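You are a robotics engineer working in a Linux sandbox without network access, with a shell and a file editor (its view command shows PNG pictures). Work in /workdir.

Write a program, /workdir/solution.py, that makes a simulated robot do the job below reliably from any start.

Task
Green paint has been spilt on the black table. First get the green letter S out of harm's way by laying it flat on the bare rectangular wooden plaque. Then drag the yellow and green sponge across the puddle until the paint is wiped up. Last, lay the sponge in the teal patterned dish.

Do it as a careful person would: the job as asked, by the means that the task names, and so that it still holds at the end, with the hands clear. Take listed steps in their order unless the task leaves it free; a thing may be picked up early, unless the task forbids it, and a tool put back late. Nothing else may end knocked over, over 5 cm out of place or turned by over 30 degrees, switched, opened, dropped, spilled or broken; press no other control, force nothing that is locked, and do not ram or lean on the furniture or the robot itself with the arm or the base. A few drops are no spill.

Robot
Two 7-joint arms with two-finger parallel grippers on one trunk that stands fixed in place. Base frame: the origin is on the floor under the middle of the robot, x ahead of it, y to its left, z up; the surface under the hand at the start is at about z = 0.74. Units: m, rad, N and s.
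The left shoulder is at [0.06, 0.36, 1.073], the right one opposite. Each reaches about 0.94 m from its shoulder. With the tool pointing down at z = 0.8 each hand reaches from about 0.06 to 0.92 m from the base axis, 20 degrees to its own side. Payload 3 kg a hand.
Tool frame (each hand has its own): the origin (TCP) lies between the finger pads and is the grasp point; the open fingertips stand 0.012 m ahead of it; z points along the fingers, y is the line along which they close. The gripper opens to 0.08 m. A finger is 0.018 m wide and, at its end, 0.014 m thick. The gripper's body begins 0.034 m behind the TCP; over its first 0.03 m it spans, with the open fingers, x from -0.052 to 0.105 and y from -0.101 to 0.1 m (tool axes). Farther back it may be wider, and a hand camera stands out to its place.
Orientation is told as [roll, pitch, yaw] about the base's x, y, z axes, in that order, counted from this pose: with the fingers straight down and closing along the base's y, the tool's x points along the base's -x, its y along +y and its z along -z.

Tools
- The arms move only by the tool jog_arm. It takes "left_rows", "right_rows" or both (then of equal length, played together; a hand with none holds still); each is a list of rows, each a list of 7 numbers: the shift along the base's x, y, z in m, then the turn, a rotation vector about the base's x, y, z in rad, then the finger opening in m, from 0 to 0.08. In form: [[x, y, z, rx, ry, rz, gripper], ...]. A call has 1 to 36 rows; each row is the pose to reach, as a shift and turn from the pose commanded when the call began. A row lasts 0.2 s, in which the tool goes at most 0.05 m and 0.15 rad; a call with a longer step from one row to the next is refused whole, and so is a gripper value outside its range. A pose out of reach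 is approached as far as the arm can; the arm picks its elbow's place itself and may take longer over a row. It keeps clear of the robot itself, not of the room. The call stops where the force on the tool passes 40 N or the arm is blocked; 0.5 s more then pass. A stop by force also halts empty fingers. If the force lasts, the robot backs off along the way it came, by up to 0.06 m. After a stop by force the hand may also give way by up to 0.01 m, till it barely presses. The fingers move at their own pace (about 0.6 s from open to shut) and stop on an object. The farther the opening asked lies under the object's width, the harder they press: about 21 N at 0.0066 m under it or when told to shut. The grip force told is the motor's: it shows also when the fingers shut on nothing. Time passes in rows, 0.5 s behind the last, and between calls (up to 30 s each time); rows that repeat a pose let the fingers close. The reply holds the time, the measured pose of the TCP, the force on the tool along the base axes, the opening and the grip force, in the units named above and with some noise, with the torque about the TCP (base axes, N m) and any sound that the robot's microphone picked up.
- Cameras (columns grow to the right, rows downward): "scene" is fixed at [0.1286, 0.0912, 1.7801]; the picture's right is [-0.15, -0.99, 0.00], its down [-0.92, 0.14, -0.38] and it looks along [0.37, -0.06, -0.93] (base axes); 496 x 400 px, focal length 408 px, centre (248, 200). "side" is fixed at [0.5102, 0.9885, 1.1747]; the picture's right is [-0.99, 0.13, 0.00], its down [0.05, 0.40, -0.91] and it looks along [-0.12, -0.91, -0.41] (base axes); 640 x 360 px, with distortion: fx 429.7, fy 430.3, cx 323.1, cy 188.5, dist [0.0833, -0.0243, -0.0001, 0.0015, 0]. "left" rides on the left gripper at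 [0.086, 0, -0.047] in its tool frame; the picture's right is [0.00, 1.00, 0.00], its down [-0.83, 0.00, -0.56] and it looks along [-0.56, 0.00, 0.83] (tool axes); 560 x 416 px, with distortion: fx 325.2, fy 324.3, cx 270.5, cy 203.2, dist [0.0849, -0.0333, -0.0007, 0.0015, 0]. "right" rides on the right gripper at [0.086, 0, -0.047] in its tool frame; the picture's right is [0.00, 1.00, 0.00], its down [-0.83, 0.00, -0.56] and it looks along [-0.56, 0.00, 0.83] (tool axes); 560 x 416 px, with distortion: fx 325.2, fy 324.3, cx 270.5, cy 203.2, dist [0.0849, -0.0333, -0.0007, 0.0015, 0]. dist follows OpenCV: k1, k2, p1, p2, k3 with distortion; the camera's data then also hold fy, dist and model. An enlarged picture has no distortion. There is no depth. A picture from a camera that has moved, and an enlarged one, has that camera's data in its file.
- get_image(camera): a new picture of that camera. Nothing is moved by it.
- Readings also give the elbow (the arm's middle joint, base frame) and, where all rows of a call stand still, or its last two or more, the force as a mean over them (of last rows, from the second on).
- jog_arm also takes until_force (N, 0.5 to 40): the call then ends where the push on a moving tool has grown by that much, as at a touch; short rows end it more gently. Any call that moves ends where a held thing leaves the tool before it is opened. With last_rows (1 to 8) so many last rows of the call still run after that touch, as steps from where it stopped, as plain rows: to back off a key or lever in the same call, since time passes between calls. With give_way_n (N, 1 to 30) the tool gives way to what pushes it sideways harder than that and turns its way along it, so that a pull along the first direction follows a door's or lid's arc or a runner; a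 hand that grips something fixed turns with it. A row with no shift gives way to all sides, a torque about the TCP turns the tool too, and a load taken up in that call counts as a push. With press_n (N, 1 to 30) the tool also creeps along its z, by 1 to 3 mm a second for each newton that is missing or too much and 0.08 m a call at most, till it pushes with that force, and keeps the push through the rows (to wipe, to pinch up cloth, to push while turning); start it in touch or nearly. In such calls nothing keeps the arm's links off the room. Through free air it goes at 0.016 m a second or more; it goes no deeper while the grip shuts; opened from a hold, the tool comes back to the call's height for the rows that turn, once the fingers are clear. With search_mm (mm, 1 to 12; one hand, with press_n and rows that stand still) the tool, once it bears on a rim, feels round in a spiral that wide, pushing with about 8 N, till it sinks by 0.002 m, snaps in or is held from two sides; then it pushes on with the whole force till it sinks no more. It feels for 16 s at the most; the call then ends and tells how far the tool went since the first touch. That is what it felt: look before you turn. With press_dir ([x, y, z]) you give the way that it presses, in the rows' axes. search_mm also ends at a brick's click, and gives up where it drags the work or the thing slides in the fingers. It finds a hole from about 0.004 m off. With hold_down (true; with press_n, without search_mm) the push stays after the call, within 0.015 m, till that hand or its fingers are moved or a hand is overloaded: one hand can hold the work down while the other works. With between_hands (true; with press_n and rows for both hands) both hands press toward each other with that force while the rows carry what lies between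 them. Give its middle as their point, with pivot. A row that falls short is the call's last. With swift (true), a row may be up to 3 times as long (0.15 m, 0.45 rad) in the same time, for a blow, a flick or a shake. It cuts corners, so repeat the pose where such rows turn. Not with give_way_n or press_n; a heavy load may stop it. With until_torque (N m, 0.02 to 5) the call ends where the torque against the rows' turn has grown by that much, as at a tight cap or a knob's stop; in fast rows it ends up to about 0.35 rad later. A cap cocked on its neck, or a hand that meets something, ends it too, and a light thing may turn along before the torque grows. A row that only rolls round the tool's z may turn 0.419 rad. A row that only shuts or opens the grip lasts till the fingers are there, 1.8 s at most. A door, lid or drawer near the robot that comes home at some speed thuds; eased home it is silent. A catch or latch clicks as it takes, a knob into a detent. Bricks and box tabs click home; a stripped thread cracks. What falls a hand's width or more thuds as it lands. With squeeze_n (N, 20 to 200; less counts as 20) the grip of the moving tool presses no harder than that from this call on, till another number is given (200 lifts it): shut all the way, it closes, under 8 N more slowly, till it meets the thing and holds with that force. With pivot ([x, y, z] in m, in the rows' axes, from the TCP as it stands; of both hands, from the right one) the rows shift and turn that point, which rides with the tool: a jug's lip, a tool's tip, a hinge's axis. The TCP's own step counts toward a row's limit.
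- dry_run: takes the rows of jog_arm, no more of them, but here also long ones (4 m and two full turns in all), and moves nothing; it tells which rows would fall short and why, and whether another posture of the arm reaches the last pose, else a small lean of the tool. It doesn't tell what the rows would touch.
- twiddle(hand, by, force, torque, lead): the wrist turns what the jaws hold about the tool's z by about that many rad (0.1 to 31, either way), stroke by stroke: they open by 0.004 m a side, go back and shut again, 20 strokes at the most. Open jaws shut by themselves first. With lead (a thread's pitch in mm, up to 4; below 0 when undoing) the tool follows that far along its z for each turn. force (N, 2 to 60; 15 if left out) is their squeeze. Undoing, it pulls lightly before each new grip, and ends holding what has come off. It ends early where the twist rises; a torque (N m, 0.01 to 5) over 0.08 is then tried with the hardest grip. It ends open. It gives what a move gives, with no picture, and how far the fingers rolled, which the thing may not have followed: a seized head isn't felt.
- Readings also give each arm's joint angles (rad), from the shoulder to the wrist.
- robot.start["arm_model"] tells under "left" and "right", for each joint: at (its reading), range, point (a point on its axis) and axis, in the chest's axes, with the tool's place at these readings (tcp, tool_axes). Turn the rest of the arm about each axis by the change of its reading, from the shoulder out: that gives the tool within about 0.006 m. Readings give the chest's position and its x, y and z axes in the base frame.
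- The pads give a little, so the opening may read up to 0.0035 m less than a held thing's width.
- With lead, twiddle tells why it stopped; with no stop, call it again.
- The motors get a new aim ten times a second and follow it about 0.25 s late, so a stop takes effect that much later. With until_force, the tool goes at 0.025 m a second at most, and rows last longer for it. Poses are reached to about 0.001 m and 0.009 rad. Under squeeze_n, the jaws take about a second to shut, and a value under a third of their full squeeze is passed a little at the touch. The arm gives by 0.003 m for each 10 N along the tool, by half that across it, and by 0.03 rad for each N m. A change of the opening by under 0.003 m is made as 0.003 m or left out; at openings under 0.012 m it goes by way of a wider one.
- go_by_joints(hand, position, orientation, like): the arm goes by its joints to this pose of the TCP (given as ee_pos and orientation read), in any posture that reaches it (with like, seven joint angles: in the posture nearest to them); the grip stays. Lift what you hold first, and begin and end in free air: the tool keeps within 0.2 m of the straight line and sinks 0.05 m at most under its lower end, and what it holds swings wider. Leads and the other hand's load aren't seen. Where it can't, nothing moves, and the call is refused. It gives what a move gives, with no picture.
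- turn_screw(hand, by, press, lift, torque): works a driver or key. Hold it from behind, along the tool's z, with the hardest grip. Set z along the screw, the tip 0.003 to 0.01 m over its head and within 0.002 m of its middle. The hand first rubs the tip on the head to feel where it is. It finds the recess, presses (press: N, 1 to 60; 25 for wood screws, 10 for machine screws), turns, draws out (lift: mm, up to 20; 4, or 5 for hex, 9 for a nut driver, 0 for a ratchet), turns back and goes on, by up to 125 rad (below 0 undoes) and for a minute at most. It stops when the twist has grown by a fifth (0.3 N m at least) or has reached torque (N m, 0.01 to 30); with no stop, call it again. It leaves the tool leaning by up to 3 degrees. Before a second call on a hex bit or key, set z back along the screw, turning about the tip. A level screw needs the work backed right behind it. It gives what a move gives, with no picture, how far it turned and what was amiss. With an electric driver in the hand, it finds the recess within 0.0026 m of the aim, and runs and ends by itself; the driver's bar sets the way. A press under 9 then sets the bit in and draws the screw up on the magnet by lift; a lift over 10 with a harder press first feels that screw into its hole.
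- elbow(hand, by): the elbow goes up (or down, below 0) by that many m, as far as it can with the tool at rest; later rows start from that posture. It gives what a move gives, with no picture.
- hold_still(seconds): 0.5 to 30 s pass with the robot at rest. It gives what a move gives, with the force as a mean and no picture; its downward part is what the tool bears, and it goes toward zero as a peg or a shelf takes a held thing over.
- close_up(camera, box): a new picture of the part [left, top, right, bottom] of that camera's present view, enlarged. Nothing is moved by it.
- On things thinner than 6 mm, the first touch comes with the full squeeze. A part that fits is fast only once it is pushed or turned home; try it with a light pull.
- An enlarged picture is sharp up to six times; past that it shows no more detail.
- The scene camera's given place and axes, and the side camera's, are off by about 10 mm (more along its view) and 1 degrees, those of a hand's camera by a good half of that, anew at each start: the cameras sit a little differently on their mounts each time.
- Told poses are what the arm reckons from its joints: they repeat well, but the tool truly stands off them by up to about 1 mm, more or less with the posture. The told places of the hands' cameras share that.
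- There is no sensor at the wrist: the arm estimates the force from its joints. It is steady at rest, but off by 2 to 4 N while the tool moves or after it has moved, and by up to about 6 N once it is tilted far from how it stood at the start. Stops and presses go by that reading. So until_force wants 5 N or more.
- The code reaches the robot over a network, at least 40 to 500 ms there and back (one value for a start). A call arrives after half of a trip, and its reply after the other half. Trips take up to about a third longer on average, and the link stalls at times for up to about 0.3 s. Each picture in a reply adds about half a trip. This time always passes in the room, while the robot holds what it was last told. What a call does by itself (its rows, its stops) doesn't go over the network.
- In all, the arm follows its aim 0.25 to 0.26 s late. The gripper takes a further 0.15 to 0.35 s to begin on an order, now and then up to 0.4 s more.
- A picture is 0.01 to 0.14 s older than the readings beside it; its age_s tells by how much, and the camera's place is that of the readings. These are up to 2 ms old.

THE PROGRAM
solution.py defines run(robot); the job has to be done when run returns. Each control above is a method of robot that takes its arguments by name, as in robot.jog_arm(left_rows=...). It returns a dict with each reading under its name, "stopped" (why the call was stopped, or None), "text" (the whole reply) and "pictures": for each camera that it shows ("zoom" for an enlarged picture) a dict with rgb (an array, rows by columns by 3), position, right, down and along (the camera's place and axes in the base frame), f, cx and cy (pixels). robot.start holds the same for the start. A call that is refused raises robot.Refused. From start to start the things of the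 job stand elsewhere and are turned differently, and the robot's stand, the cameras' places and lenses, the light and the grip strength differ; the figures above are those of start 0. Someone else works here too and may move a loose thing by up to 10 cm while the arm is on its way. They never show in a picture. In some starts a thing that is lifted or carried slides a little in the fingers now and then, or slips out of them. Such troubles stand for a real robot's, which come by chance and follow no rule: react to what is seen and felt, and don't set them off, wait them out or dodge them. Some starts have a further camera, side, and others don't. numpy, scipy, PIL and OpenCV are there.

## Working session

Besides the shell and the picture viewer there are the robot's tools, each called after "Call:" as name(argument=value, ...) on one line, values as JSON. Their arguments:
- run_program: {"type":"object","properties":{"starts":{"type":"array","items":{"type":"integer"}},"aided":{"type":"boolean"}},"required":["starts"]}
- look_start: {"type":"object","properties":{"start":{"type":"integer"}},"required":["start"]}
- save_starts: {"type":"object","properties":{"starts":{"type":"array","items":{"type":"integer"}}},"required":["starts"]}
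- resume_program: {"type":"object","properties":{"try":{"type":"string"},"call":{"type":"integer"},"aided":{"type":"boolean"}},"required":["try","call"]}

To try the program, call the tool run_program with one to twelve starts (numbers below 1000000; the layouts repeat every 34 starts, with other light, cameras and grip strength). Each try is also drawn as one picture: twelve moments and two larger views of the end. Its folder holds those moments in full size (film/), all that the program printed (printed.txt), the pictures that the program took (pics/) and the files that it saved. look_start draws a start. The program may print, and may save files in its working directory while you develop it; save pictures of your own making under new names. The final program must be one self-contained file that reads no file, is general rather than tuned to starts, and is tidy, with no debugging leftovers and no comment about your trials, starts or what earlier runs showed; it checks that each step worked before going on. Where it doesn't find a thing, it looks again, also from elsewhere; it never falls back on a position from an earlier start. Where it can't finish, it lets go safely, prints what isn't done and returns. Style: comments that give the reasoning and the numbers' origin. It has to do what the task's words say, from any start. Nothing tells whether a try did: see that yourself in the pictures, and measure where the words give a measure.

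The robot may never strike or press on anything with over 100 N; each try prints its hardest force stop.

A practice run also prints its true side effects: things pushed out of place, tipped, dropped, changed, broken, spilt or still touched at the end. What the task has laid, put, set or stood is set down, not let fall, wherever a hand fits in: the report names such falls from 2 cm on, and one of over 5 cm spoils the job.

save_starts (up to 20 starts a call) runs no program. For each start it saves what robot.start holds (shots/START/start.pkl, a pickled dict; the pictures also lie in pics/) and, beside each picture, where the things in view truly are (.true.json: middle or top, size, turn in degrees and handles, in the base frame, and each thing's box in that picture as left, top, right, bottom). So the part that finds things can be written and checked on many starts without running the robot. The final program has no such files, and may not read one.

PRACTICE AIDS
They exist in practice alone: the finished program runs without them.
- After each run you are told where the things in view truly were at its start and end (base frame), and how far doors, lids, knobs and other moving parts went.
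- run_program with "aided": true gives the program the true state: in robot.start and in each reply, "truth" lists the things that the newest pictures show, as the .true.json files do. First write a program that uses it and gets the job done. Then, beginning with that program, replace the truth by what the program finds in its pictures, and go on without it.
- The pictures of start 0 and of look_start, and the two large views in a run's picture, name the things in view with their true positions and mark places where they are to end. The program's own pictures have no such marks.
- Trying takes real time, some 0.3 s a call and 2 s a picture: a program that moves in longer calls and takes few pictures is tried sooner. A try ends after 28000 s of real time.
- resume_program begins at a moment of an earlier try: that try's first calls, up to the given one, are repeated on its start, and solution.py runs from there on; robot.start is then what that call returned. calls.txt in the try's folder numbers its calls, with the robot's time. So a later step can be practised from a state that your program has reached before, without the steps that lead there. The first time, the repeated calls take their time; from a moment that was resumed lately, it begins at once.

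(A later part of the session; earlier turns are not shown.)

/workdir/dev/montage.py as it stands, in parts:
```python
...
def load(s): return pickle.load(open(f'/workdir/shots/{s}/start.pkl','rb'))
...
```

View /workdir/dev/m0.png

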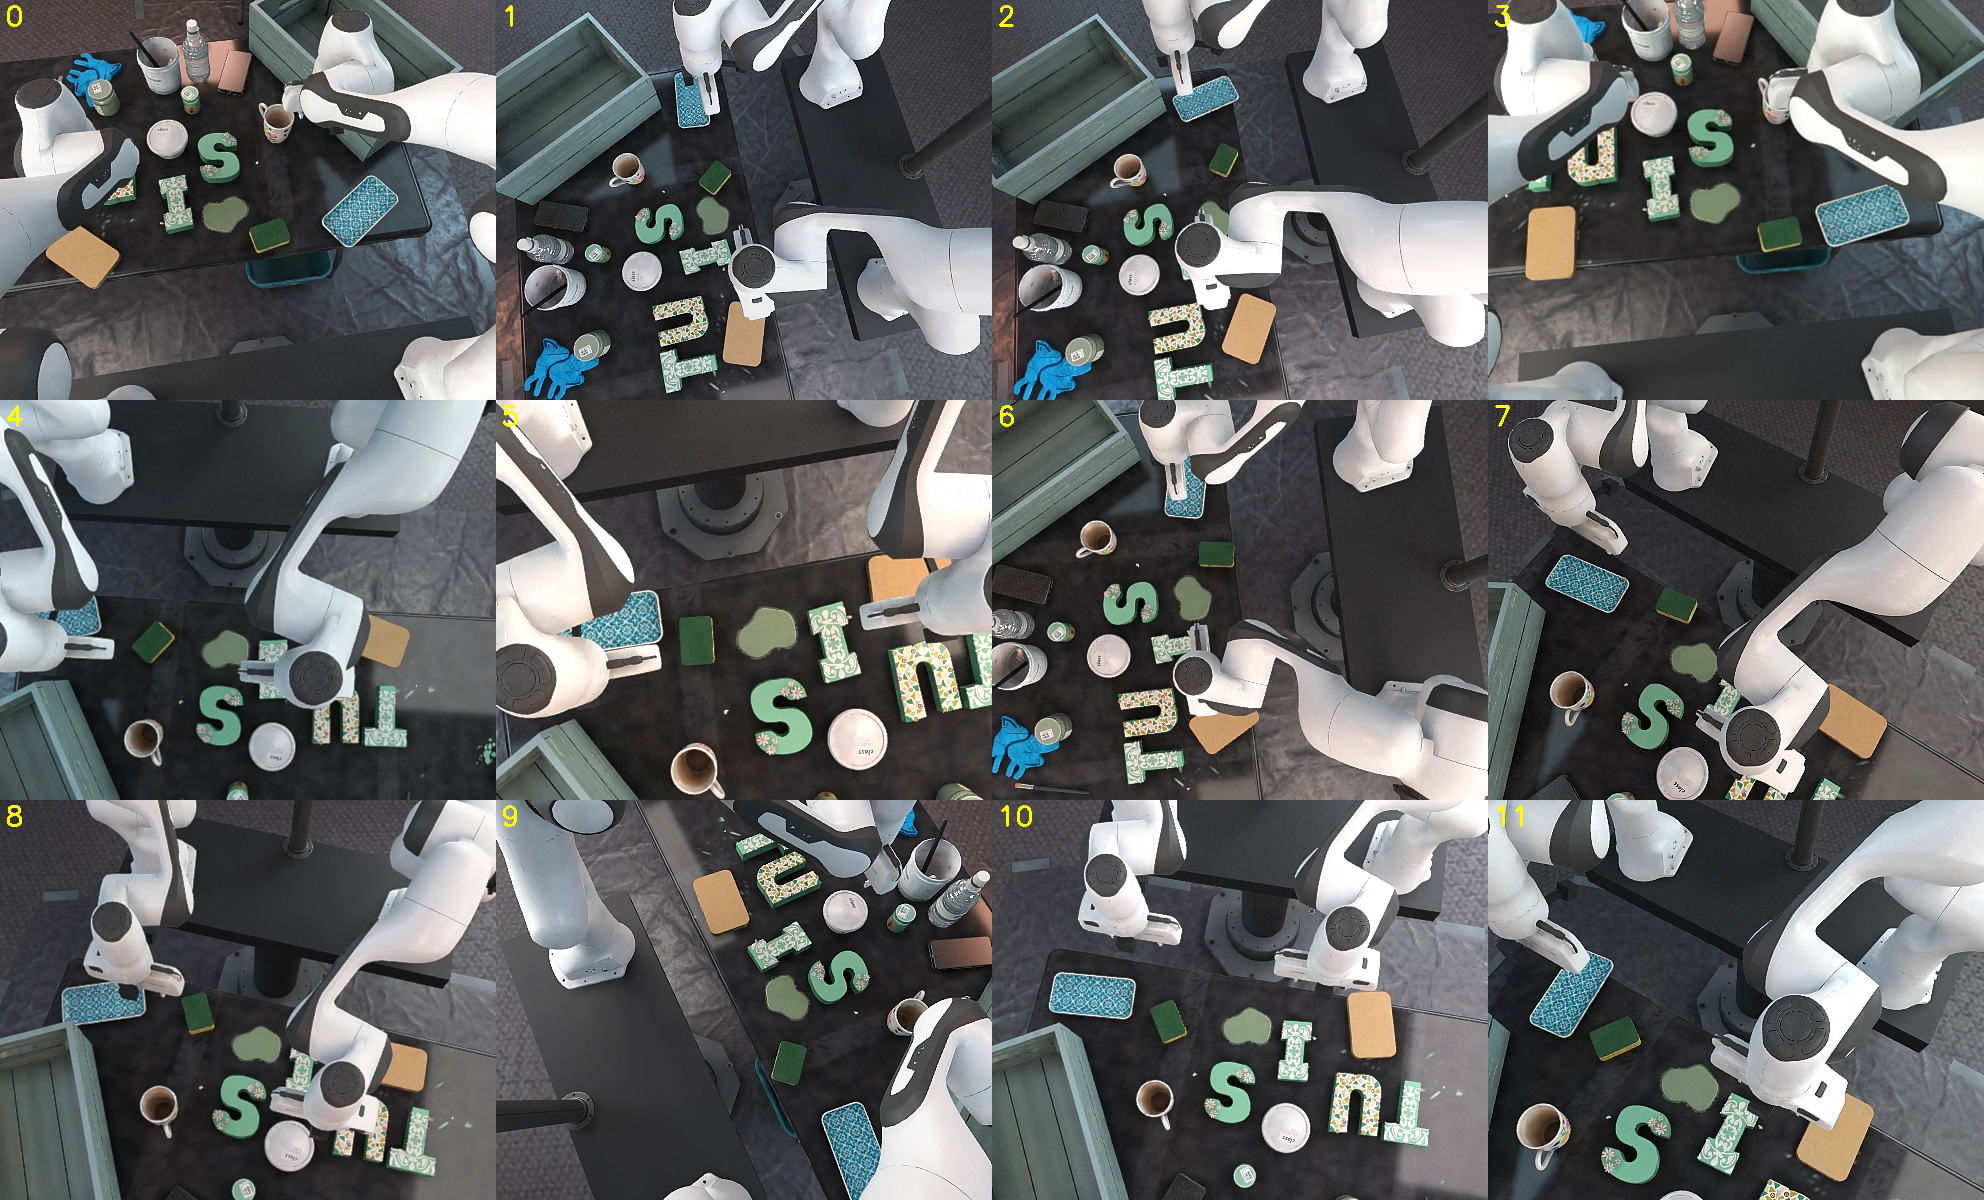

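View /workdir/dev/m1.png

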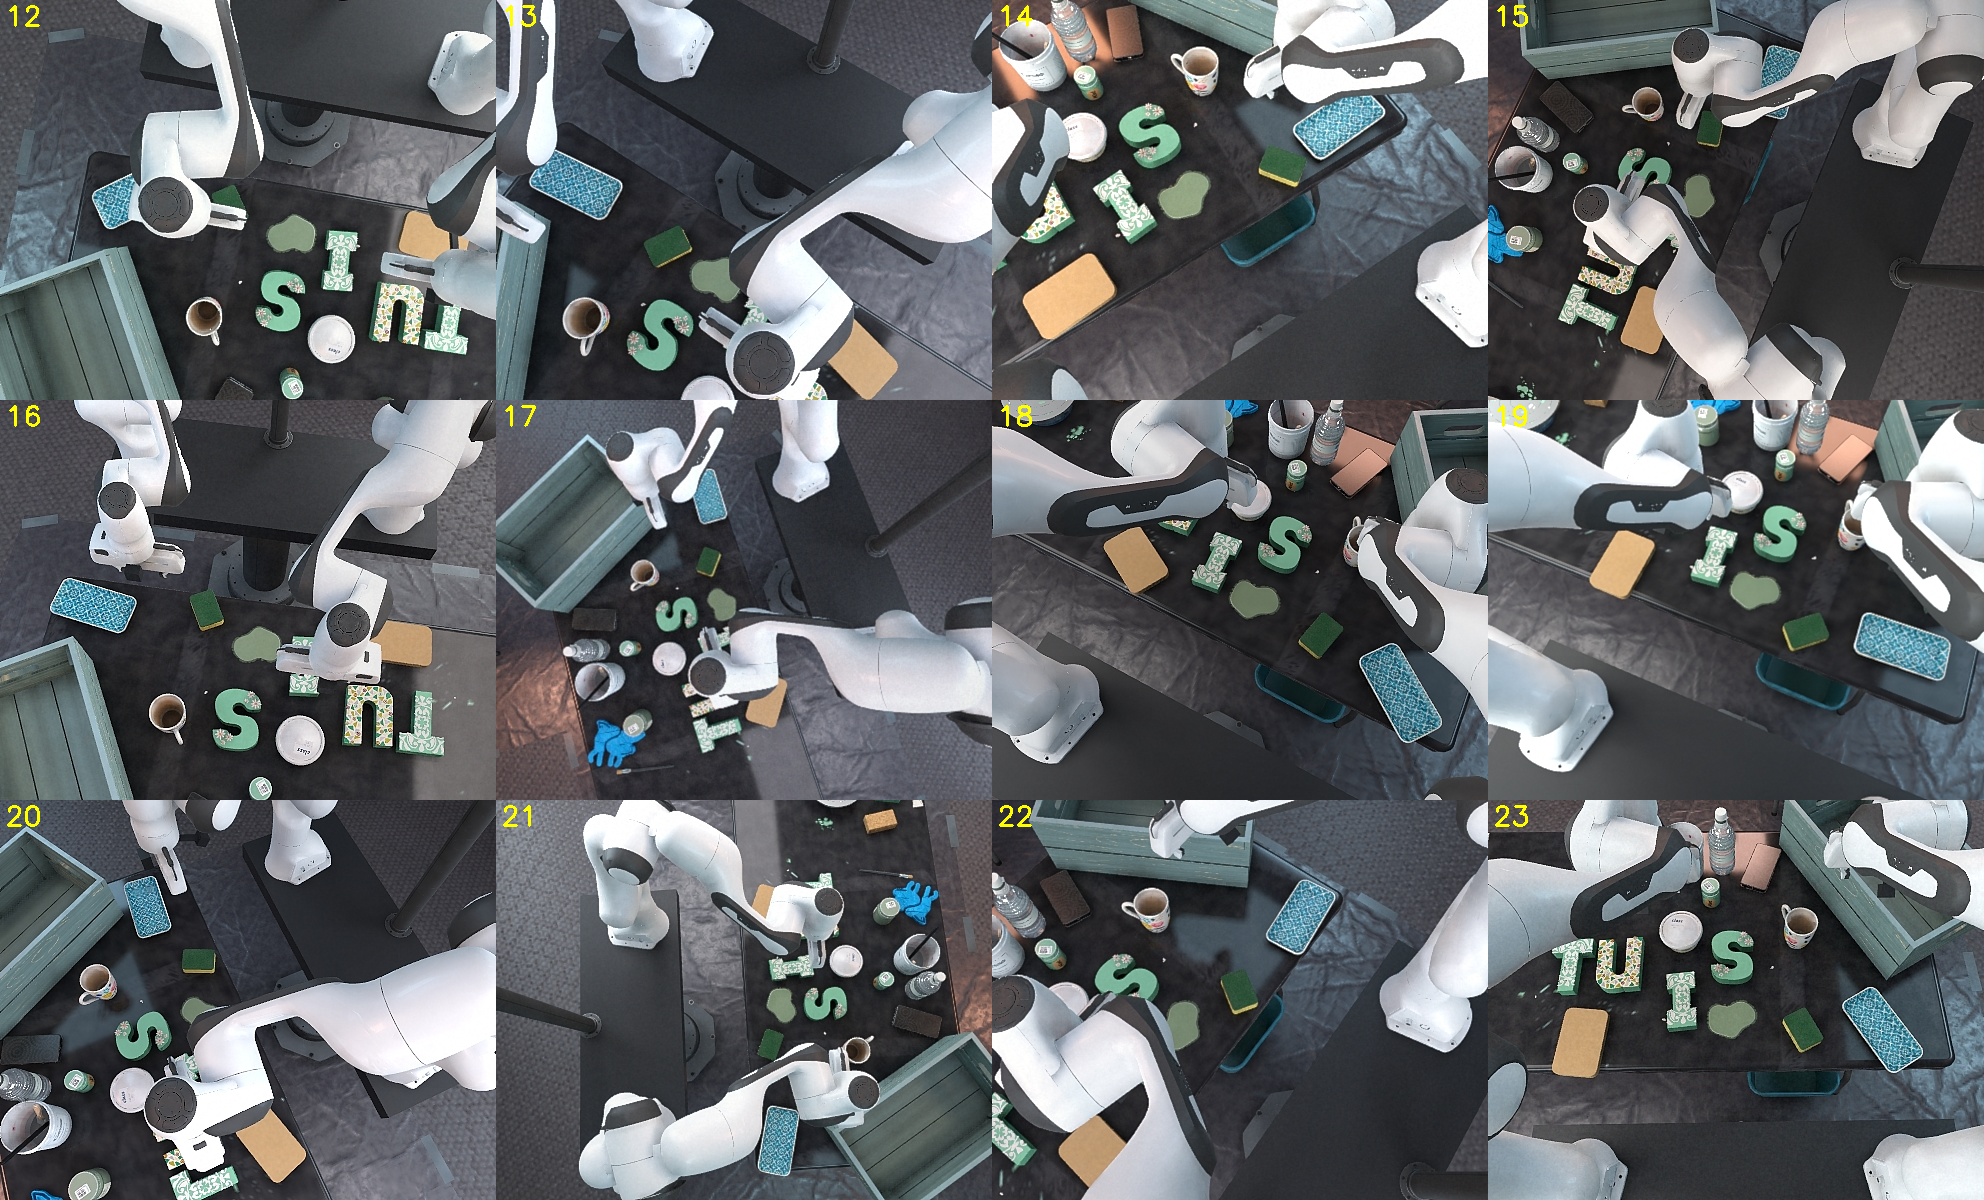

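View /workdir/dev/m2.png

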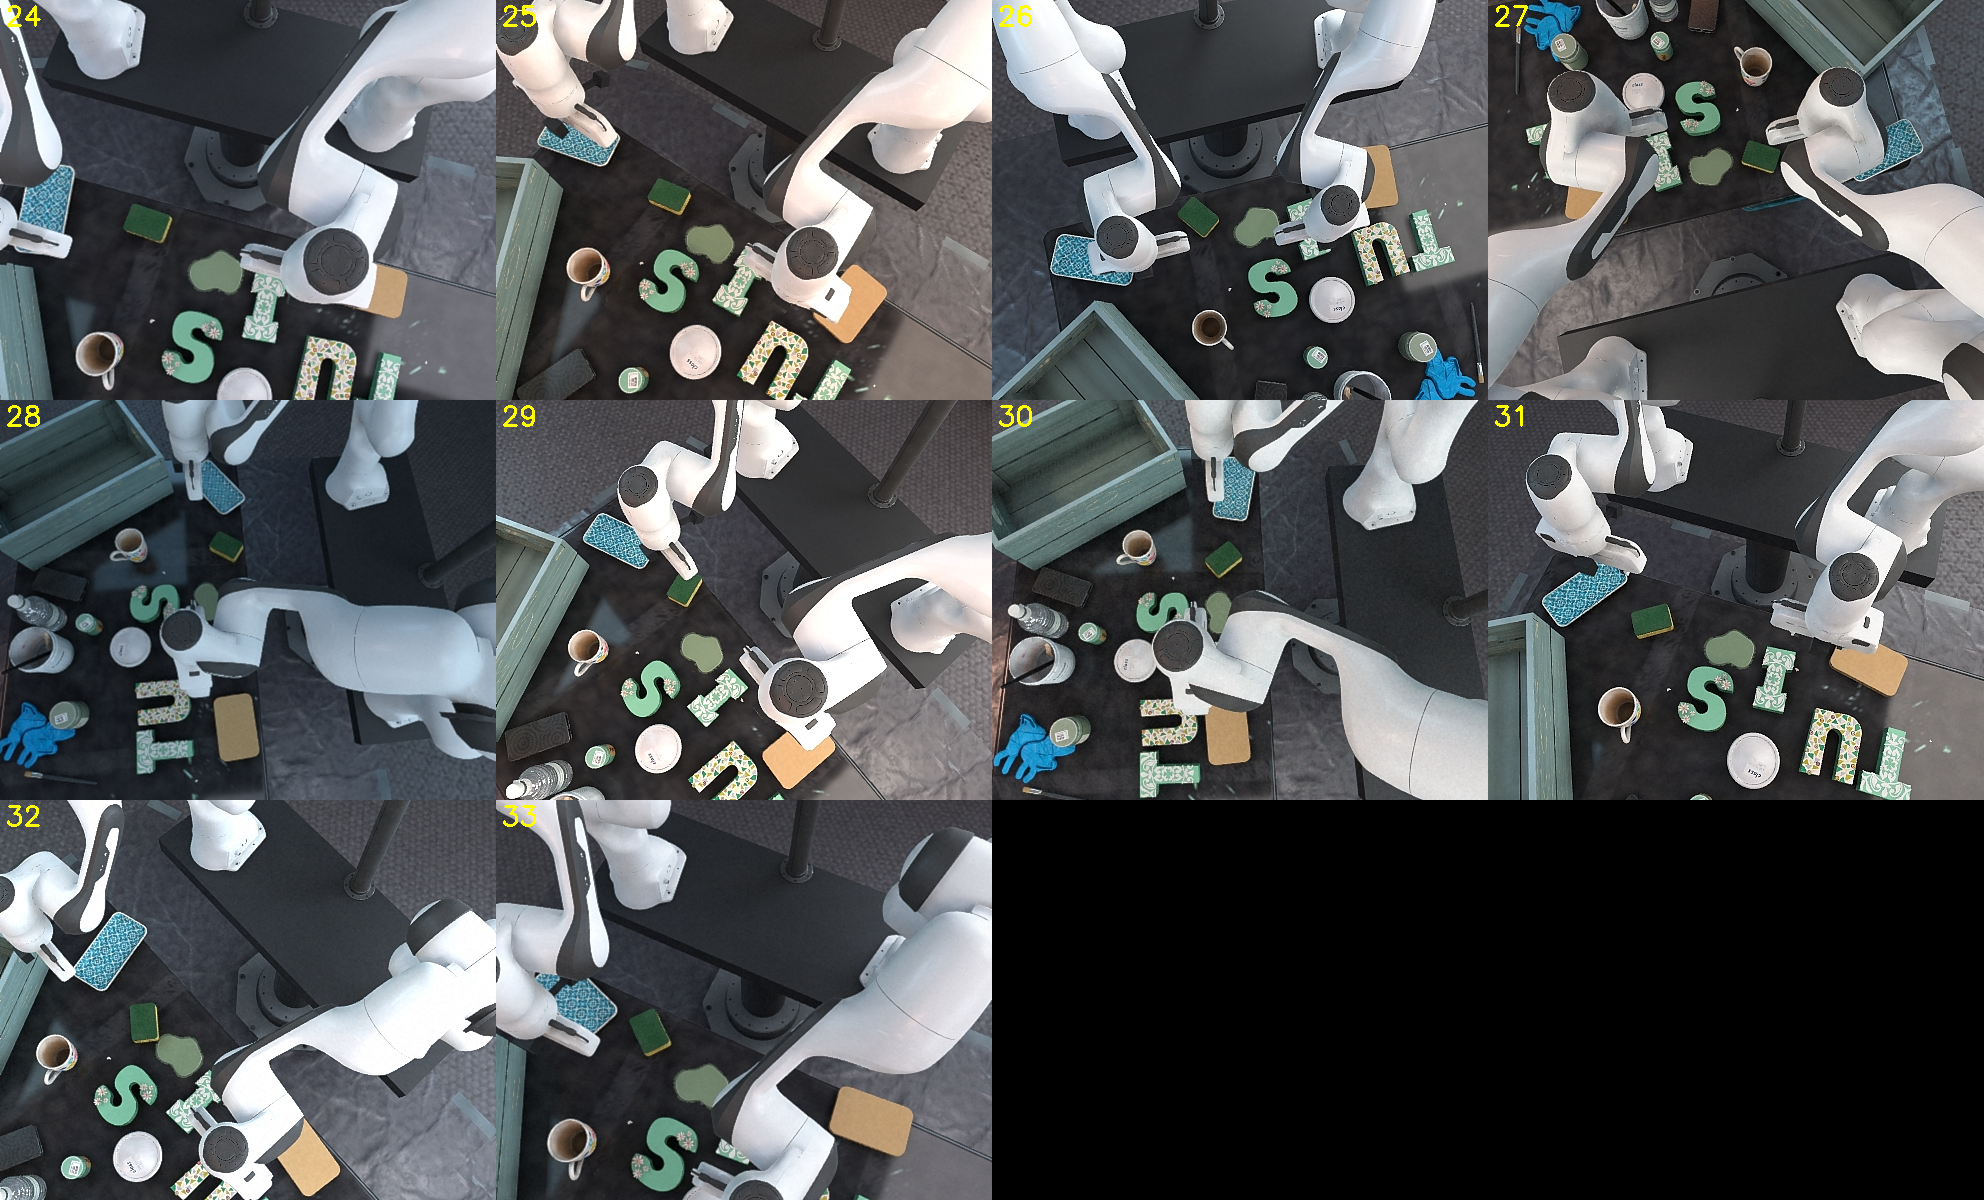

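```bash
cd /workdir; cat > dev/truth.py <<'E'
import json,glob,pickle,numpy as np
def truth(s):
    T={}
    for f in glob.glob(f'/workdir/shots/{s}/pics/*.true.json'):
        for t in json.load(open(f))['things']:
            k=t['name']+('_top' if 'top' in t else '')
            if 'crumb' in k: continue
            T.setdefault(k,t)
    return T
if __name__=='__main__':
    names=set()
    for s in range(34):
        T=truth(s); names|=set(T)
        d=pickle.load(open(f'/workdir/shots/{s}/start.pkl','rb'))
        def f(n):
            t=T.get(n)
            if not t: return '-'
            if 'corners' in t:
                c=np.array(t['corners']); a=c[1]-c[0]; b=c[2]-c[1]
                return f"{t['centre']} {np.linalg.norm(a[:2]):.3f} {np.linalg.norm(b[:2]):.3f} {np.degrees(np.arctan2(a[1],a[0])):.0f}"
            return f"{t['centre']} {t['yaw']:.0f}"
        print(s,'S',f('daisy letter'),'P',f('bare plaque'),'Sp',f('sponge'),'D',f('patterned dish'),'I',f('stencilled serif letter'))
    print(names)
    for s in range(34):
        T=truth(s)
        d=pickle.load(open(f'/workdir/shots/{s}/start.pkl','rb'))
        print(s,d['left_ee_pos'],d['left_orientation'],d['right_ee_pos'],d['right_orientation'],d['chest position'],list(d['pictures']),d['pictures']['scene']['position'],d['pictures']['scene']['f'],d['pictures']['scene']['rgb'].shape,d['pictures']['left']['f'],d['pictures']['left']['rgb'].shape, 'dist' in d['pictures']['scene'])
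    for n in ['daisy letter','bare plaque','patterned dish']:
        print(n,set(tuple(truth(s)[n]['size']) for s in range(34) if n in truth(s)))
E
python3 dev/truth.py
```

```text
0 S [0.688, 0.074, 0.758] -90 P [0.458, 0.456, 0.749] 49 Sp [0.438, -0.03, 0.756] 0.090 0.060 101 D [0.472, -0.286, 0.75] -56 I [0.563, 0.206, 0.755] -90
1 S [0.688, 0.024, 0.758] -90 P [0.494, 0.396, 0.749] 71 Sp [0.489, -0.09, 0.756] 0.060 0.090 130 D [0.514, -0.388, 0.75] 85 I [0.563, 0.157, 0.755] -90
2 S [0.72, 0.062, 0.758] -83 P [0.468, 0.409, 0.749] -121 Sp [0.458, -0.111, 0.756] 0.060 0.090 145 D [0.483, -0.348, 0.75] 16 I [0.563, 0.207, 0.755] -90
3 S [0.638, 0.024, 0.758] -90 P [0.405, 0.422, 0.749] 179 Sp [0.372, -0.119, 0.756] 0.090 0.060 96 D [0.4, -0.325, 0.75] 102 I [0.513, 0.156, 0.755] -90
4 S [0.688, 0.024, 0.758] -90 P [0.467, 0.421, 0.749] -109 Sp [0.511, -0.165, 0.756] 0.090 0.060 141 D [0.471, -0.422, 0.75] 107 I [0.563, 0.157, 0.755] -90
5 S [0.688, 0.024, 0.758] -90 P [0.465, 0.34, 0.749] -94 Sp [0.512, -0.115, 0.756] 0.090 0.060 174 D [0.445, -0.286, 0.75] -92 I [0.563, 0.156, 0.755] -90
6 S [0.738, -0.026, 0.758] -90 P [0.519, 0.319, 0.749] 29 Sp [0.489, -0.134, 0.756] 0.090 0.060 172 D [0.548, -0.353, 0.75] 78 I [0.613, 0.106, 0.755] -90
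7 S [0.688, 0.024, 0.758] -90 P [0.447, 0.42, 0.749] -92 Sp [0.426, -0.094, 0.756] 0.090 0.060 101 D [0.502, -0.337, 0.75] 98 I [0.563, 0.156, 0.755] -90
8 S [0.638, 0.024, 0.758] -90 P [0.44, 0.37, 0.749] -90 Sp [0.429, -0.142, 0.756] 0.060 0.090 120 D [0.459, -0.39, 0.75] -67 I [0.513, 0.156, 0.755] -90
9 S [0.563, 0.017, 0.758] -93 P [0.381, 0.34, 0.749] 85 Sp [0.349, -0.122, 0.756] 0.059 0.089 138 D - I [0.463, 0.157, 0.755] -90
10 S [0.743, 0.014, 0.758] -89 P [0.51, 0.339, 0.749] 12 Sp [0.594, -0.173, 0.756] 0.061 0.090 123 D [0.561, -0.38, 0.75] 94 I [0.613, 0.156, 0.755] -90
11 S [0.677, 0.054, 0.758] -77 P [0.451, 0.391, 0.749] -179 Sp [0.517, -0.118, 0.756] 0.090 0.059 148 D [0.474, -0.271, 0.75] 7 I [0.563, 0.206, 0.755] -90
12 S [0.688, -0.026, 0.758] -90 P [0.468, 0.339, 0.749] 83 Sp [0.476, -0.192, 0.756] 0.060 0.090 125 D [0.487, -0.433, 0.75] 126 I [0.563, 0.106, 0.755] -90
13 S [0.644, 0.042, 0.758] -89 P [0.447, 0.433, 0.749] 76 Sp [0.472, -0.058, 0.756] 0.090 0.059 150 D [0.467, -0.334, 0.75] -83 I [0.513, 0.206, 0.755] -90
14 S [0.688, 0.024, 0.758] -90 P [0.453, 0.345, 0.749] 94 Sp [0.457, -0.193, 0.756] 0.060 0.090 126 D [0.48, -0.371, 0.75] -86 I [0.563, 0.156, 0.755] -90
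15 S [0.638, 0.024, 0.758] -90 P [0.457, 0.407, 0.749] 93 Sp [0.513, -0.169, 0.756] 0.090 0.060 102 D [0.388, -0.376, 0.75] -83 I [0.513, 0.156, 0.755] -90
16 S [0.722, 0.005, 0.758] 95 P [0.463, 0.39, 0.749] 90 Sp [0.447, -0.118, 0.756] 0.060 0.090 119 D [0.478, -0.417, 0.75] 81 I [0.563, 0.156, 0.755] -90
17 S [0.64, 0.014, 0.758] -96 P [0.423, 0.407, 0.749] 54 Sp [0.47, -0.14, 0.756] 0.060 0.090 142 D [0.395, -0.394, 0.75] -92 I [0.513, 0.156, 0.755] -90
18 S [0.638, 0.074, 0.758] -90 P [0.426, 0.399, 0.749] 61 Sp [0.457, -0.108, 0.756] 0.090 0.060 166 D [0.418, -0.323, 0.75] 52 I [0.513, 0.207, 0.755] -90
19 S [0.638, 0.074, 0.758] -90 P [0.408, 0.418, 0.749] 179 Sp [0.411, -0.076, 0.756] 0.089 0.060 130 D [0.465, -0.299, 0.75] -88 I [0.513, 0.206, 0.755] -90
20 S [0.688, 0.024, 0.758] -90 P [0.478, 0.422, 0.749] 106 Sp [0.462, -0.129, 0.756] 0.089 0.060 155 D [0.544, -0.373, 0.75] 86 I [0.563, 0.157, 0.755] -90
21 S [0.671, 0.02, 0.758] 91 P [0.495, 0.388, 0.749] 68 Sp [0.469, -0.11, 0.756] 0.059 0.090 156 D [0.471, -0.429, 0.75] 75 I [0.563, 0.156, 0.755] -90
22 S [0.638, 0.024, 0.758] -90 P [0.412, 0.361, 0.749] -5 Sp [0.405, -0.122, 0.756] 0.090 0.059 148 D [0.401, -0.39, 0.75] -84 I [0.513, 0.156, 0.755] -90
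23 S [0.588, 0.024, 0.758] -90 P [0.36, 0.402, 0.749] -6 Sp [0.382, -0.149, 0.756] 0.060 0.089 116 D - I [0.463, 0.157, 0.755] -90
24 S [0.688, 0.074, 0.758] -90 P [0.457, 0.423, 0.749] -90 Sp [0.454, -0.108, 0.756] 0.059 0.089 177 D [0.484, -0.351, 0.75] 10 I [0.563, 0.206, 0.755] -90
25 S [0.71, 0.058, 0.758] -83 P [0.506, 0.451, 0.749] 172 Sp [0.533, -0.079, 0.756] 0.090 0.060 101 D [0.54, -0.392, 0.75] 104 I [0.613, 0.206, 0.755] -90
26 S [0.638, -0.026, 0.758] -90 P [0.417, 0.318, 0.749] 173 Sp [0.41, -0.167, 0.756] 0.060 0.090 126 D [0.453, -0.456, 0.75] -113 I [0.513, 0.107, 0.755] -90
27 S [0.688, -0.026, 0.758] -90 P [0.497, 0.304, 0.749] -110 Sp [0.513, -0.164, 0.756] 0.060 0.089 148 D [0.452, -0.498, 0.75] 102 I [0.563, 0.106, 0.755] -90
28 S [0.738, 0.024, 0.758] -90 P [0.516, 0.408, 0.749] -87 Sp [0.503, -0.152, 0.756] 0.090 0.060 145 D [0.525, -0.384, 0.75] 125 I [0.613, 0.156, 0.755] -90
29 S [0.738, 0.024, 0.758] -90 P [0.536, 0.393, 0.749] -2 Sp [0.497, -0.146, 0.756] 0.060 0.090 113 D [0.556, -0.384, 0.75] 114 I [0.613, 0.156, 0.755] -90
30 S [0.688, -0.026, 0.758] -90 P [0.515, 0.298, 0.749] -86 Sp [0.511, -0.18, 0.756] 0.060 0.090 128 D [0.47, -0.415, 0.75] 78 I [0.563, 0.106, 0.755] -90
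31 S [0.657, 0.015, 0.758] -86 P [0.449, 0.364, 0.749] -101 Sp [0.515, -0.183, 0.756] 0.089 0.060 124 D [0.489, -0.386, 0.75] 149 I [0.563, 0.157, 0.755] -90
32 S [0.688, 0.024, 0.758] -90 P [0.458, 0.423, 0.749] -96 Sp [0.537, -0.09, 0.756] 0.060 0.089 145 D [0.48, -0.304, 0.75] 17 I [0.563, 0.157, 0.755] -90
33 S [0.638, 0.024, 0.758] -90 P [0.383, 0.408, 0.749] -85 Sp [0.411, -0.137, 0.756] 0.061 0.089 142 D [0.41, -0.347, 0.75] 71 I [0.513, 0.156, 0.755] -90
{'patterned dish', 'jar lid', 'stencilled serif letter', 'mint paint jar', 'tub lid', 'patterned dish_top', 'flat paintbrush', 'black paintbrush', 'bare plaque', 'sage paint jar', 'stencilled tee letter', 'bottle cap', 'sponge', 'mosaic letter', 'daisy letter', 'filler tub', 'painted crate', 'flowered mug'}
0 [0.5694, 0.3461, 0.9777] [0.0, 0.0, 0.0] [0.6719, -0.1859, 0.9546] [0.0, 0.0, 0.002] [-0.0001, 0.0001, 1.0732] ['scene', 'right', 'left', 'side'] [0.1286 0.0912 1.7801] 407.6 (400, 496, 3) 325.2 (416, 560, 3) False
1 [0.4545, 0.2406, 0.977] [0.0, 0.0, -0.001] [0.4637, -0.2387, 1.0399] [0.0, 0.0, 0.0] [0.0, -0.0001, 1.0728] ['scene', 'right', 'left', 'side'] [0.4843 0.2739 1.8208] 343.8 (400, 496, 3) 325.2 (416, 560, 3) False
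2 [0.5303, 0.2379, 0.9867] [0.0, 0.0, -0.002] [0.5275, -0.2477, 1.0462] [0.0, 0.0, 0.0] [0.0001, 0.0001, 1.073] ['scene', 'right', 'left', 'side'] [0.4868 0.3276 1.7999] 339.7 (400, 496, 3) 325.2 (416, 560, 3) False
3 [0.6189, 0.2541, 0.9919] [0.0, 0.0, 0.0] [0.5495, -0.184, 1.0451] [0.0, -0.002, 0.002] [0.0002, -0.0001, 1.073] ['scene', 'right', 'left', 'side'] [0.1513 0.026  1.7863] 436.0 (400, 496, 3) 325.2 (416, 560, 3) False
4 [0.5657, 0.1763, 1.0592] [0.0, 0.0, 0.0] [0.5414, -0.2626, 1.0536] [0.0, 0.0, -0.002] [0.0, -0.0002, 1.073] ['scene', 'right', 'left', 'side'] [0.5495 0.0913 1.8851] 426.6 (400, 496, 3) 325.2 (416, 560, 3) False
5 [0.5306, 0.2476, 1.0104] [0.0, 0.0, 0.0] [0.5335, -0.2485, 1.0038] [0.0, 0.0, 0.002] [0.0, -0.0001, 1.073] ['scene', 'right', 'left', 'side'] [ 0.5486 -0.0239  1.7732] 505.9 (400, 496, 3) 325.2 (416, 560, 3) False
6 [0.539, 0.1689, 0.9529] [0.0, 0.0, 0.0] [0.551, -0.3222, 0.9702] [0.0, 0.0, -0.002] [0.0, 0.0001, 1.0731] ['scene', 'right', 'left', 'side'] [0.4445 0.1385 2.1457] 510.8 (400, 496, 3) 325.2 (416, 560, 3) False
7 [0.6448, 0.2559, 0.9663] [0.0, 0.0, 0.0] [0.4658, -0.2445, 1.0286] [0.0, 0.0, 0.0] [0.0, -0.0, 1.0731] ['scene', 'right', 'left', 'side'] [0.6915 0.2681 1.7884] 421.9 (400, 496, 3) 325.2 (416, 560, 3) False
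8 [0.665, 0.198, 0.99] [0.0, 0.0, 0.0] [0.4825, -0.2371, 0.998] [-0.002, 0.002, -0.002] [-0.0, -0.0, 1.0729] ['scene', 'right', 'left', 'side'] [0.8965 0.1055 2.1085] 549.5 (400, 496, 3) 325.2 (416, 560, 3) False
9 [0.6406, 0.1845, 0.9896] [0.0, 0.0, 0.0] [0.6088, -0.2638, 1.0129] [0.0, -0.002, 0.0] [0.0002, 0.0, 1.0731] ['scene', 'right', 'left', 'side'] [ 0.2082 -0.1532  1.8006] 417.3 (400, 496, 3) 325.2 (416, 560, 3) False
10 [0.5128, 0.1681, 1.0482] [0.0, 0.0, 0.0] [0.4775, -0.2328, 1.0254] [0.0, 0.0, -0.002] [0.0, -0.0, 1.073] ['scene', 'right', 'left', 'side'] [0.8683 0.0633 2.1312] 549.5 (400, 496, 3) 325.2 (416, 560, 3) False
11 [0.5135, 0.2468, 1.0173] [0.0, 0.0, 0.002] [0.5038, -0.2034, 1.0391] [0.0, 0.0, 0.0] [-0.0, -0.0001, 1.073] ['scene', 'right', 'left', 'side'] [0.6882 0.268  1.737 ] 467.6 (400, 496, 3) 325.2 (416, 560, 3) False
12 [0.5379, 0.2013, 1.05] [0.0, 0.0, 0.0] [0.5081, -0.2493, 1.0284] [0.0, 0.0, 0.0] [0.0002, -0.0, 1.073] ['scene', 'right', 'left', 'side'] [ 0.5144 -0.1517  1.8464] 421.4 (400, 496, 3) 325.2 (416, 560, 3) False
13 [0.5479, 0.2227, 1.0068] [0.0, 0.002, 0.0] [0.5844, -0.2627, 1.061] [0.0, -0.002, 0.002] [0.0001, -0.0001, 1.0731] ['scene', 'right', 'left', 'side'] [0.5388 0.1951 1.8357] 456.3 (400, 496, 3) 325.2 (416, 560, 3) False
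14 [0.624, 0.2738, 0.9828] [0.0, 0.0, 0.0] [0.5195, -0.2355, 0.9844] [0.0, 0.0, 0.0] [-0.0001, -0.0001, 1.0728] ['scene', 'right', 'left', 'side'] [0.1376 0.1202 1.7449] 470.2 (400, 496, 3) 325.2 (416, 560, 3) False
15 [0.5791, 0.1627, 0.9866] [0.0, 0.0, 0.0] [0.5212, -0.1818, 1.0191] [0.0, 0.0, 0.0] [0.0001, -0.0001, 1.073] ['scene', 'right', 'left', 'side'] [0.2692 0.1468 2.1845] 500.3 (400, 496, 3) 325.2 (416, 560, 3) False
16 [0.6574, 0.1775, 1.0136] [0.0, 0.0, 0.0] [0.4599, -0.2506, 0.977] [0.0, 0.0, 0.0] [-0.0, 0.0, 1.073] ['scene', 'right', 'left', 'side'] [1.0057 0.0618 2.111 ] 549.5 (400, 496, 3) 325.2 (416, 560, 3) False
17 [0.5166, 0.2278, 1.0164] [0.0, -0.002, 0.002] [0.5634, -0.3101, 0.9652] [0.0, 0.0, -0.002] [-0.0, -0.0001, 1.073] ['scene', 'right', 'left', 'side'] [0.4278 0.1856 1.8555] 299.5 (400, 496, 3) 325.2 (416, 560, 3) False
18 [0.523, 0.2163, 1.0567] [0.0, 0.0, 0.0] [0.5893, -0.182, 0.9777] [0.0, -0.002, -0.002] [0.0001, 0.0, 1.0728] ['scene', 'right', 'left', 'side'] [ 0.1345 -0.0635  1.776 ] 430.3 (400, 496, 3) 325.2 (416, 560, 3) False
19 [0.509, 0.257, 0.9665] [0.0, 0.0, 0.0] [0.5502, -0.1635, 1.0483] [0.0, 0.002, -0.002] [0.0, 0.0, 1.073] ['scene', 'right', 'left', 'side'] [ 0.0864 -0.0327  1.7399] 420.3 (400, 496, 3) 325.2 (416, 560, 3) False
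20 [0.6, 0.3049, 1.0061] [0.0, 0.0, 0.0] [0.4605, -0.2375, 1.0435] [0.0, 0.001, 0.0] [-0.0001, 0.0001, 1.0732] ['scene', 'right', 'left', 'side'] [0.5251 0.3783 1.8024] 375.2 (400, 496, 3) 325.2 (416, 560, 3) False
21 [0.6003, 0.1818, 1.0006] [0.0, 0.0, 0.0] [0.6219, -0.2557, 1.0378] [0.0, 0.0, 0.0] [-0.0, 0.0001, 1.0728] ['scene', 'right', 'left', 'side'] [ 0.3843 -0.2028  2.2091] 417.2 (400, 496, 3) 325.2 (416, 560, 3) False
22 [0.4628, 0.2259, 1.0447] [0.0, 0.0, 0.0] [0.6145, -0.2459, 1.0401] [0.0, 0.0, 0.0] [0.0001, -0.0002, 1.0729] ['scene', 'right', 'left', 'side'] [0.1716 0.216  1.7654] 444.8 (400, 496, 3) 325.2 (416, 560, 3) False
23 [0.5978, 0.1864, 1.0518] [0.0, 0.0, 0.0] [0.623, -0.2549, 1.0594] [0.0, 0.0, 0.0] [-0.0001, -0.0001, 1.0729] ['scene', 'right', 'left', 'side'] [0.0564 0.0321 1.7667] 419.4 (400, 496, 3) 325.2 (416, 560, 3) False
24 [0.4979, 0.2332, 1.0432] [0.0, 0.0, 0.0] [0.5589, -0.2359, 1.0357] [0.0, 0.0, 0.0] [0.0002, -0.0, 1.0729] ['scene', 'right', 'left', 'side'] [0.5766 0.1535 1.8248] 444.0 (400, 496, 3) 325.2 (416, 560, 3) False
25 [0.6026, 0.3128, 0.9716] [0.0, 0.0, 0.0] [0.573, -0.2279, 1.0178] [0.0, 0.0, 0.0] [0.0001, -0.0001, 1.0731] ['scene', 'right', 'left', 'side'] [0.7631 0.3068 1.801 ] 424.9 (400, 496, 3) 325.2 (416, 560, 3) False
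26 [0.5449, 0.088, 0.9679] [0.0, 0.002, 0.0] [0.5139, -0.294, 1.0118] [0.0, 0.0, 0.003] [0.0001, -0.0001, 1.0731] ['scene', 'right', 'left', 'side'] [ 0.6867 -0.1392  2.1914] 549.5 (400, 496, 3) 325.2 (416, 560, 3) False
27 [0.5822, 0.1395, 0.9985] [0.0, 0.0, 0.0] [0.5055, -0.2604, 0.9665] [0.0, 0.0, 0.0] [-0.0001, 0.0, 1.0731] ['scene', 'right', 'left', 'side'] [ 0.323  -0.0426  1.8512] 397.8 (400, 496, 3) 325.2 (416, 560, 3) False
28 [0.5853, 0.2254, 0.9573] [0.0, 0.0, 0.0] [0.5724, -0.2704, 0.9635] [0.0, 0.0, 0.0] [0.0, -0.0001, 1.0731] ['scene', 'right', 'left', 'side'] [0.5057 0.3576 1.7942] 339.7 (400, 496, 3) 325.2 (416, 560, 3) False
29 [0.514, 0.2502, 1.0517] [0.0, -0.002, 0.002] [0.4896, -0.1671, 0.9648] [0.0, 0.0, -0.004] [-0.0, 0.0001, 1.073] ['scene', 'right', 'left', 'side'] [0.5886 0.2328 1.8086] 385.0 (400, 496, 3) 325.2 (416, 560, 3) False
30 [0.5569, 0.142, 1.0204] [0.002, 0.0, -0.002] [0.5151, -0.3182, 0.9886] [0.0, 0.0, 0.002] [-0.0001, 0.0, 1.073] ['scene', 'right', 'left', 'side'] [0.4768 0.2099 1.7783] 367.7 (400, 496, 3) 325.2 (416, 560, 3) False
31 [0.5012, 0.2149, 0.9593] [0.0, 0.0, 0.0] [0.4877, -0.2566, 0.9814] [0.0, 0.0, 0.0] [0.0001, -0.0, 1.0731] ['scene', 'right', 'left', 'side'] [0.8034 0.1486 1.7685] 418.7 (400, 496, 3) 325.2 (416, 560, 3) False
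32 [0.5862, 0.301, 1.0069] [0.0, 0.0, 0.0] [0.6, -0.2955, 0.9723] [0.0, 0.0, 0.0] [0.0002, -0.0, 1.0729] ['scene', 'right', 'left', 'side'] [0.5906 0.3257 2.1389] 549.5 (400, 496, 3) 325.2 (416, 560, 3) False
33 [0.6311, 0.2233, 0.9594] [0.0, -0.002, -0.002] [0.5243, -0.2215, 0.998] [0.0, 0.0, 0.0] [0.0, 0.0, 1.073] ['scene', 'right', 'left', 'side'] [0.5945 0.1863 1.8158] 469.6 (400, 496, 3) 325.2 (416, 560, 3) False
daisy letter {(0.113, 0.145, 0.036)}
bare plaque {(0.17, 0.11, 0.018)}
patterned dish {(0.215, 0.109, 0.02)}
```

```bash
cd /workdir; cat > solution.py <<'E'
import numpy as np, pickle, time
from scipy.spatial.transform import Rotation as Rot
R0=np.diag([-1.,1.,-1.])
class B:
    def __init__(s,robot):
        s.r=robot; s.last=robot.start; s.grip={'left':.08,'right':.08}; s.log=[]
    def pose(s,h):
        return np.array(s.last[h+'_ee_pos']),Rot.from_euler('xyz',s.last[h+'_orientation'])
    def rows(s,h,p,rpy,n=None):
        p0,r0=s.pose(h); d=np.array(p)-p0; rv=(Rot.from_euler('xyz',rpy)*r0.inv()).as_rotvec()
        m=int(max(np.linalg.norm(d)/.04,np.linalg.norm(rv)/.13))+1
        if n is None: return m
        return [[*map(float,d*k/n),*map(float,rv*k/n),s.grip[h]] for k in range(1,n+1)]
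    def go(s,goals,**kw):
        n=max(s.rows(h,*g) for h,g in goals.items())
        s.last=s.r.jog_arm(**{h+'_rows':s.rows(h,*g,n) for h,g in goals.items()},**kw)
        print(s.last['text'],list(s.last.get('pictures',{})))
    def pic(s,c):
        r=s.r.get_image(camera=c); s.log.append(r); print(list(r.keys())); return r
def run(robot):
    b=B(robot)
    b.go({'left':([.45,.6,1.05],[0,0,0]),'right':([.45,-.6,1.05],[0,0,0])})
    b.pic('scene')
    b.log.append(robot.close_up(camera='scene',box=[150,120,310,270]))
    b.go({'left':([.6,.074,1.0],[0,0,0])}); b.pic('left')
    b.go({'left':([.68,.074,.90],[0,0,0])}); b.pic('left')
    b.go({'left':([.73,.074,.92],[0,.6,0])}); b.pic('left')
    b.log.append(robot.close_up(camera='left',box=[140,20,420,300]))
    b.go({'left':([.68,.074,.90],[0,0,-1.])}); b.pic('left')
    b.go({'left':([.68,.074,.90],[0,0,1.])}); b.pic('left')
    b.go({'left':([.52,.08,.90],[0,0,0.])}); b.pic('left')
    b.go({'left':([.45,.45,.92],[0,0,0.])}); b.pic('left')
    b.go({'right':([.43,-.03,.90],[0,0,0.])}); b.pic('right')
    b.go({'right':([.46,-.28,.92],[0,0,0.])}); b.pic('right')
    pickle.dump(b.log,open('log.pkl','wb'))
E
```

```text
(no output)
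```

Call:
run_program(starts=[0], aided=true)

```text
start 0: the program ran to its end; ended at 31 s after 22 calls; force stops 0; side effects: sponge was laid on the spill, not wiped over it; picture: runs/003_start0/film.png
truly, at the start (base frame, m): daisy letter middle [0.688, 0.074, 0.758], turned -90.0 degrees; bare plaque middle [0.458, 0.456, 0.749], turned 49.0 degrees; sponge middle [0.438, -0.03, 0.756]; patterned dish top [0.472, -0.286, 0.745], turned -56.0 degrees; flowered mug middle [0.761, -0.095, 0.791], turned -154.0 degrees; mosaic letter middle [0.668, 0.372, 0.755], turned -90.0 degrees; filler crumb middle [0.519, 0.252, 0.741], turned -90.0 degrees; stencilled serif letter middle [0.563, 0.206, 0.755], turned -90.0 degrees; filler crumb middle [0.662, -0.032, 0.741], turned -39.0 degrees; stencilled tee letter middle [0.665, 0.499, 0.755], turned -90.0 degrees; tub lid middle [0.754, 0.21, 0.789], turned -144.0 degrees; patterned dish middle [0.472, -0.286, 0.75], turned -56.0 degrees; filler tub middle [0.754, 0.21, 0.765], turned -144.0 degrees; painted crate middle [0.93, -0.339, 0.829], turned -150.0 degrees; filler crumb middle [0.586, 0.589, 0.741], turned 14.0 degrees; jar lid middle [0.917, 0.384, 0.819], turned -155.0 degrees
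truly, at the end (base frame, m): daisy letter middle [0.688, 0.074, 0.758], turned -90.0 degrees; bare plaque middle [0.458, 0.456, 0.749], turned 49.0 degrees; sponge middle [0.438, -0.03, 0.756]; patterned dish top [0.472, -0.286, 0.745], turned -56.0 degrees; patterned dish middle [0.472, -0.286, 0.75], turned -56.0 degrees; filler crumb middle [0.586, 0.589, 0.741], turned 14.0 degrees; filler crumb middle [0.519, 0.252, 0.741], turned -90.0 degrees; mosaic letter middle [0.668, 0.372, 0.755], turned -90.0 degrees; stencilled tee letter middle [0.665, 0.499, 0.755], turned -90.0 degrees; stencilled serif letter middle [0.563, 0.206, 0.755], turned -90.0 degrees; flowered mug middle [0.761, -0.095, 0.791], turned -154.0 degrees; filler crumb middle [0.662, -0.032, 0.741], turned -39.0 degrees; tub lid middle [0.754, 0.21, 0.789], turned -144.0 degrees; filler tub middle [0.754, 0.21, 0.765], turned -144.0 degrees
truly, parts that move: phone cover turns from 0 (shut) to 175 (open) degrees: -0 at the start, -0 to -0 on the way, -0 at the end
on: [-0.002, 0.0, 0.006]
left_wrist_force: [-0.3, -0.1, 0.6]
left_ft_torque: [0.03, -0.07, 0.0]
left_gripper_width: 0.0802
left_gripper_force: 0.1
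left_joint angles: [-0.073, -0.173, -0.161, 2.714, -0.044, 0.6, -0.192]
left_elbow: [0.0851, 0.3749, 1.398]
right_ee_pos: [0.4499, -0.5996, 1.0501]
right_orientation: [0.0, 0.0, 0.002]
right_wrist_force: [1.3, -0.2, 0.7]
right_ft_torque: [0.01, 0.07, -0.11]
right_gripper_width: 0.0802
right_gripper_force: 0.0
right_joint angles: [-0.227, -0.257, -0.312, 2.398, -0.094, 0.991, -0.478]
right_elbow: [0.05, -0.3841, 1.3988]
left joints allow a turn about the tool's z of: [4.189, -2.269]
chest position: [-0.0001, -0.0001, 1.0732]
chest axes: [[1.0, 0.0001, 0.0], [-0.0001, 1.0, 0.0002], [0.0, -0.0002, 1.0]] []
['stopped', 'text', 'taken', 'truth', 'pictures']
t: 27.5
left_ee_pos: [0.4501, 0.4495, 0.9202]
left_orientation: [0.0, 0.002, 0.006]
left_wrist_force: [0.1, -0.6, 2.8]
left_ft_torque: [0.05, 0.07, 0.06]
left_gripper_width: 0.0802
left_gripper_force: 0.1
left_joint angles: [-0.075, -0.171, -0.157, 2.712, -0.049, 0.6, -0.183]
left_elbow: [0.0858, 0.375, 1.3979]
right_ee_pos: [0.4307, -0.0313, 0.8997]
right_orientation: [0.0, 0.0, 0.002]
right_wrist_force: [0.3, 1.6, 0.9]
right_ft_torque: [-0.04, 0.14, 0.0]
right_gripper_width: 0.0802
right_gripper_force: 0.1
right_joint angles: [0.286, 0.14, 0.431, 2.41, -0.103, 0.606, 0.798]
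right_elbow: [0.1639, -0.2931, 1.376]
right joints allow a turn about the tool's z of: [1.222, -5.061]
chest position: [-0.0001, 0.0001, 1.0732]
chest axes: [[1.0, 0.0, 0.0], [0.0, 1.0, 0.0], [0.0, 0.0, 1.0]] []
['stopped', 'text', 'taken', 'truth', 'pictures']
t: 30.5
left_ee_pos: [0.4501, 0.4495, 0.9202]
left_orientation: [0.0, 0.002, 0.006]
left_wrist_force: [0.2, -0.6, 1.6]
left_ft_torque: [0.06, 0.06, -0.08]
left_gripper_width: 0.0802
left_gripper_force: 0.1
left_joint angles: [-0.075, -0.171, -0.159, 2.712, -0.049, 0.6, -0.183]
left_elbow: [0.0858, 0.375, 1.3979]
right_ee_pos: [0.4595, -0.2785, 0.9201]
right_orientation: [-0.003, 0.0, -0.003]
right_wrist_force: [2.1, 0.4, 1.8]
right_ft_torque: [0.09, 0.25, -0.11]
right_gripper_width: 0.0802
right_gripper_force: 0.0
right_joint angles: [0.035, -0.148, 0.175, 2.69, 0.04, 0.6, 0.178]
right_elbow: [0.0931, -0.3449, 1.398]
right joints allow a turn about the tool's z of: [1.92, -3.84]
chest position: [-0.0001, 0.0001, 1.0732]
chest axes: [[1.0, 0.0, 0.0], [0.0, 1.0, 0.0], [0.0, 0.0, 1.0]] []
['stopped', 'text', 'taken', 'truth', 'pictures']
```

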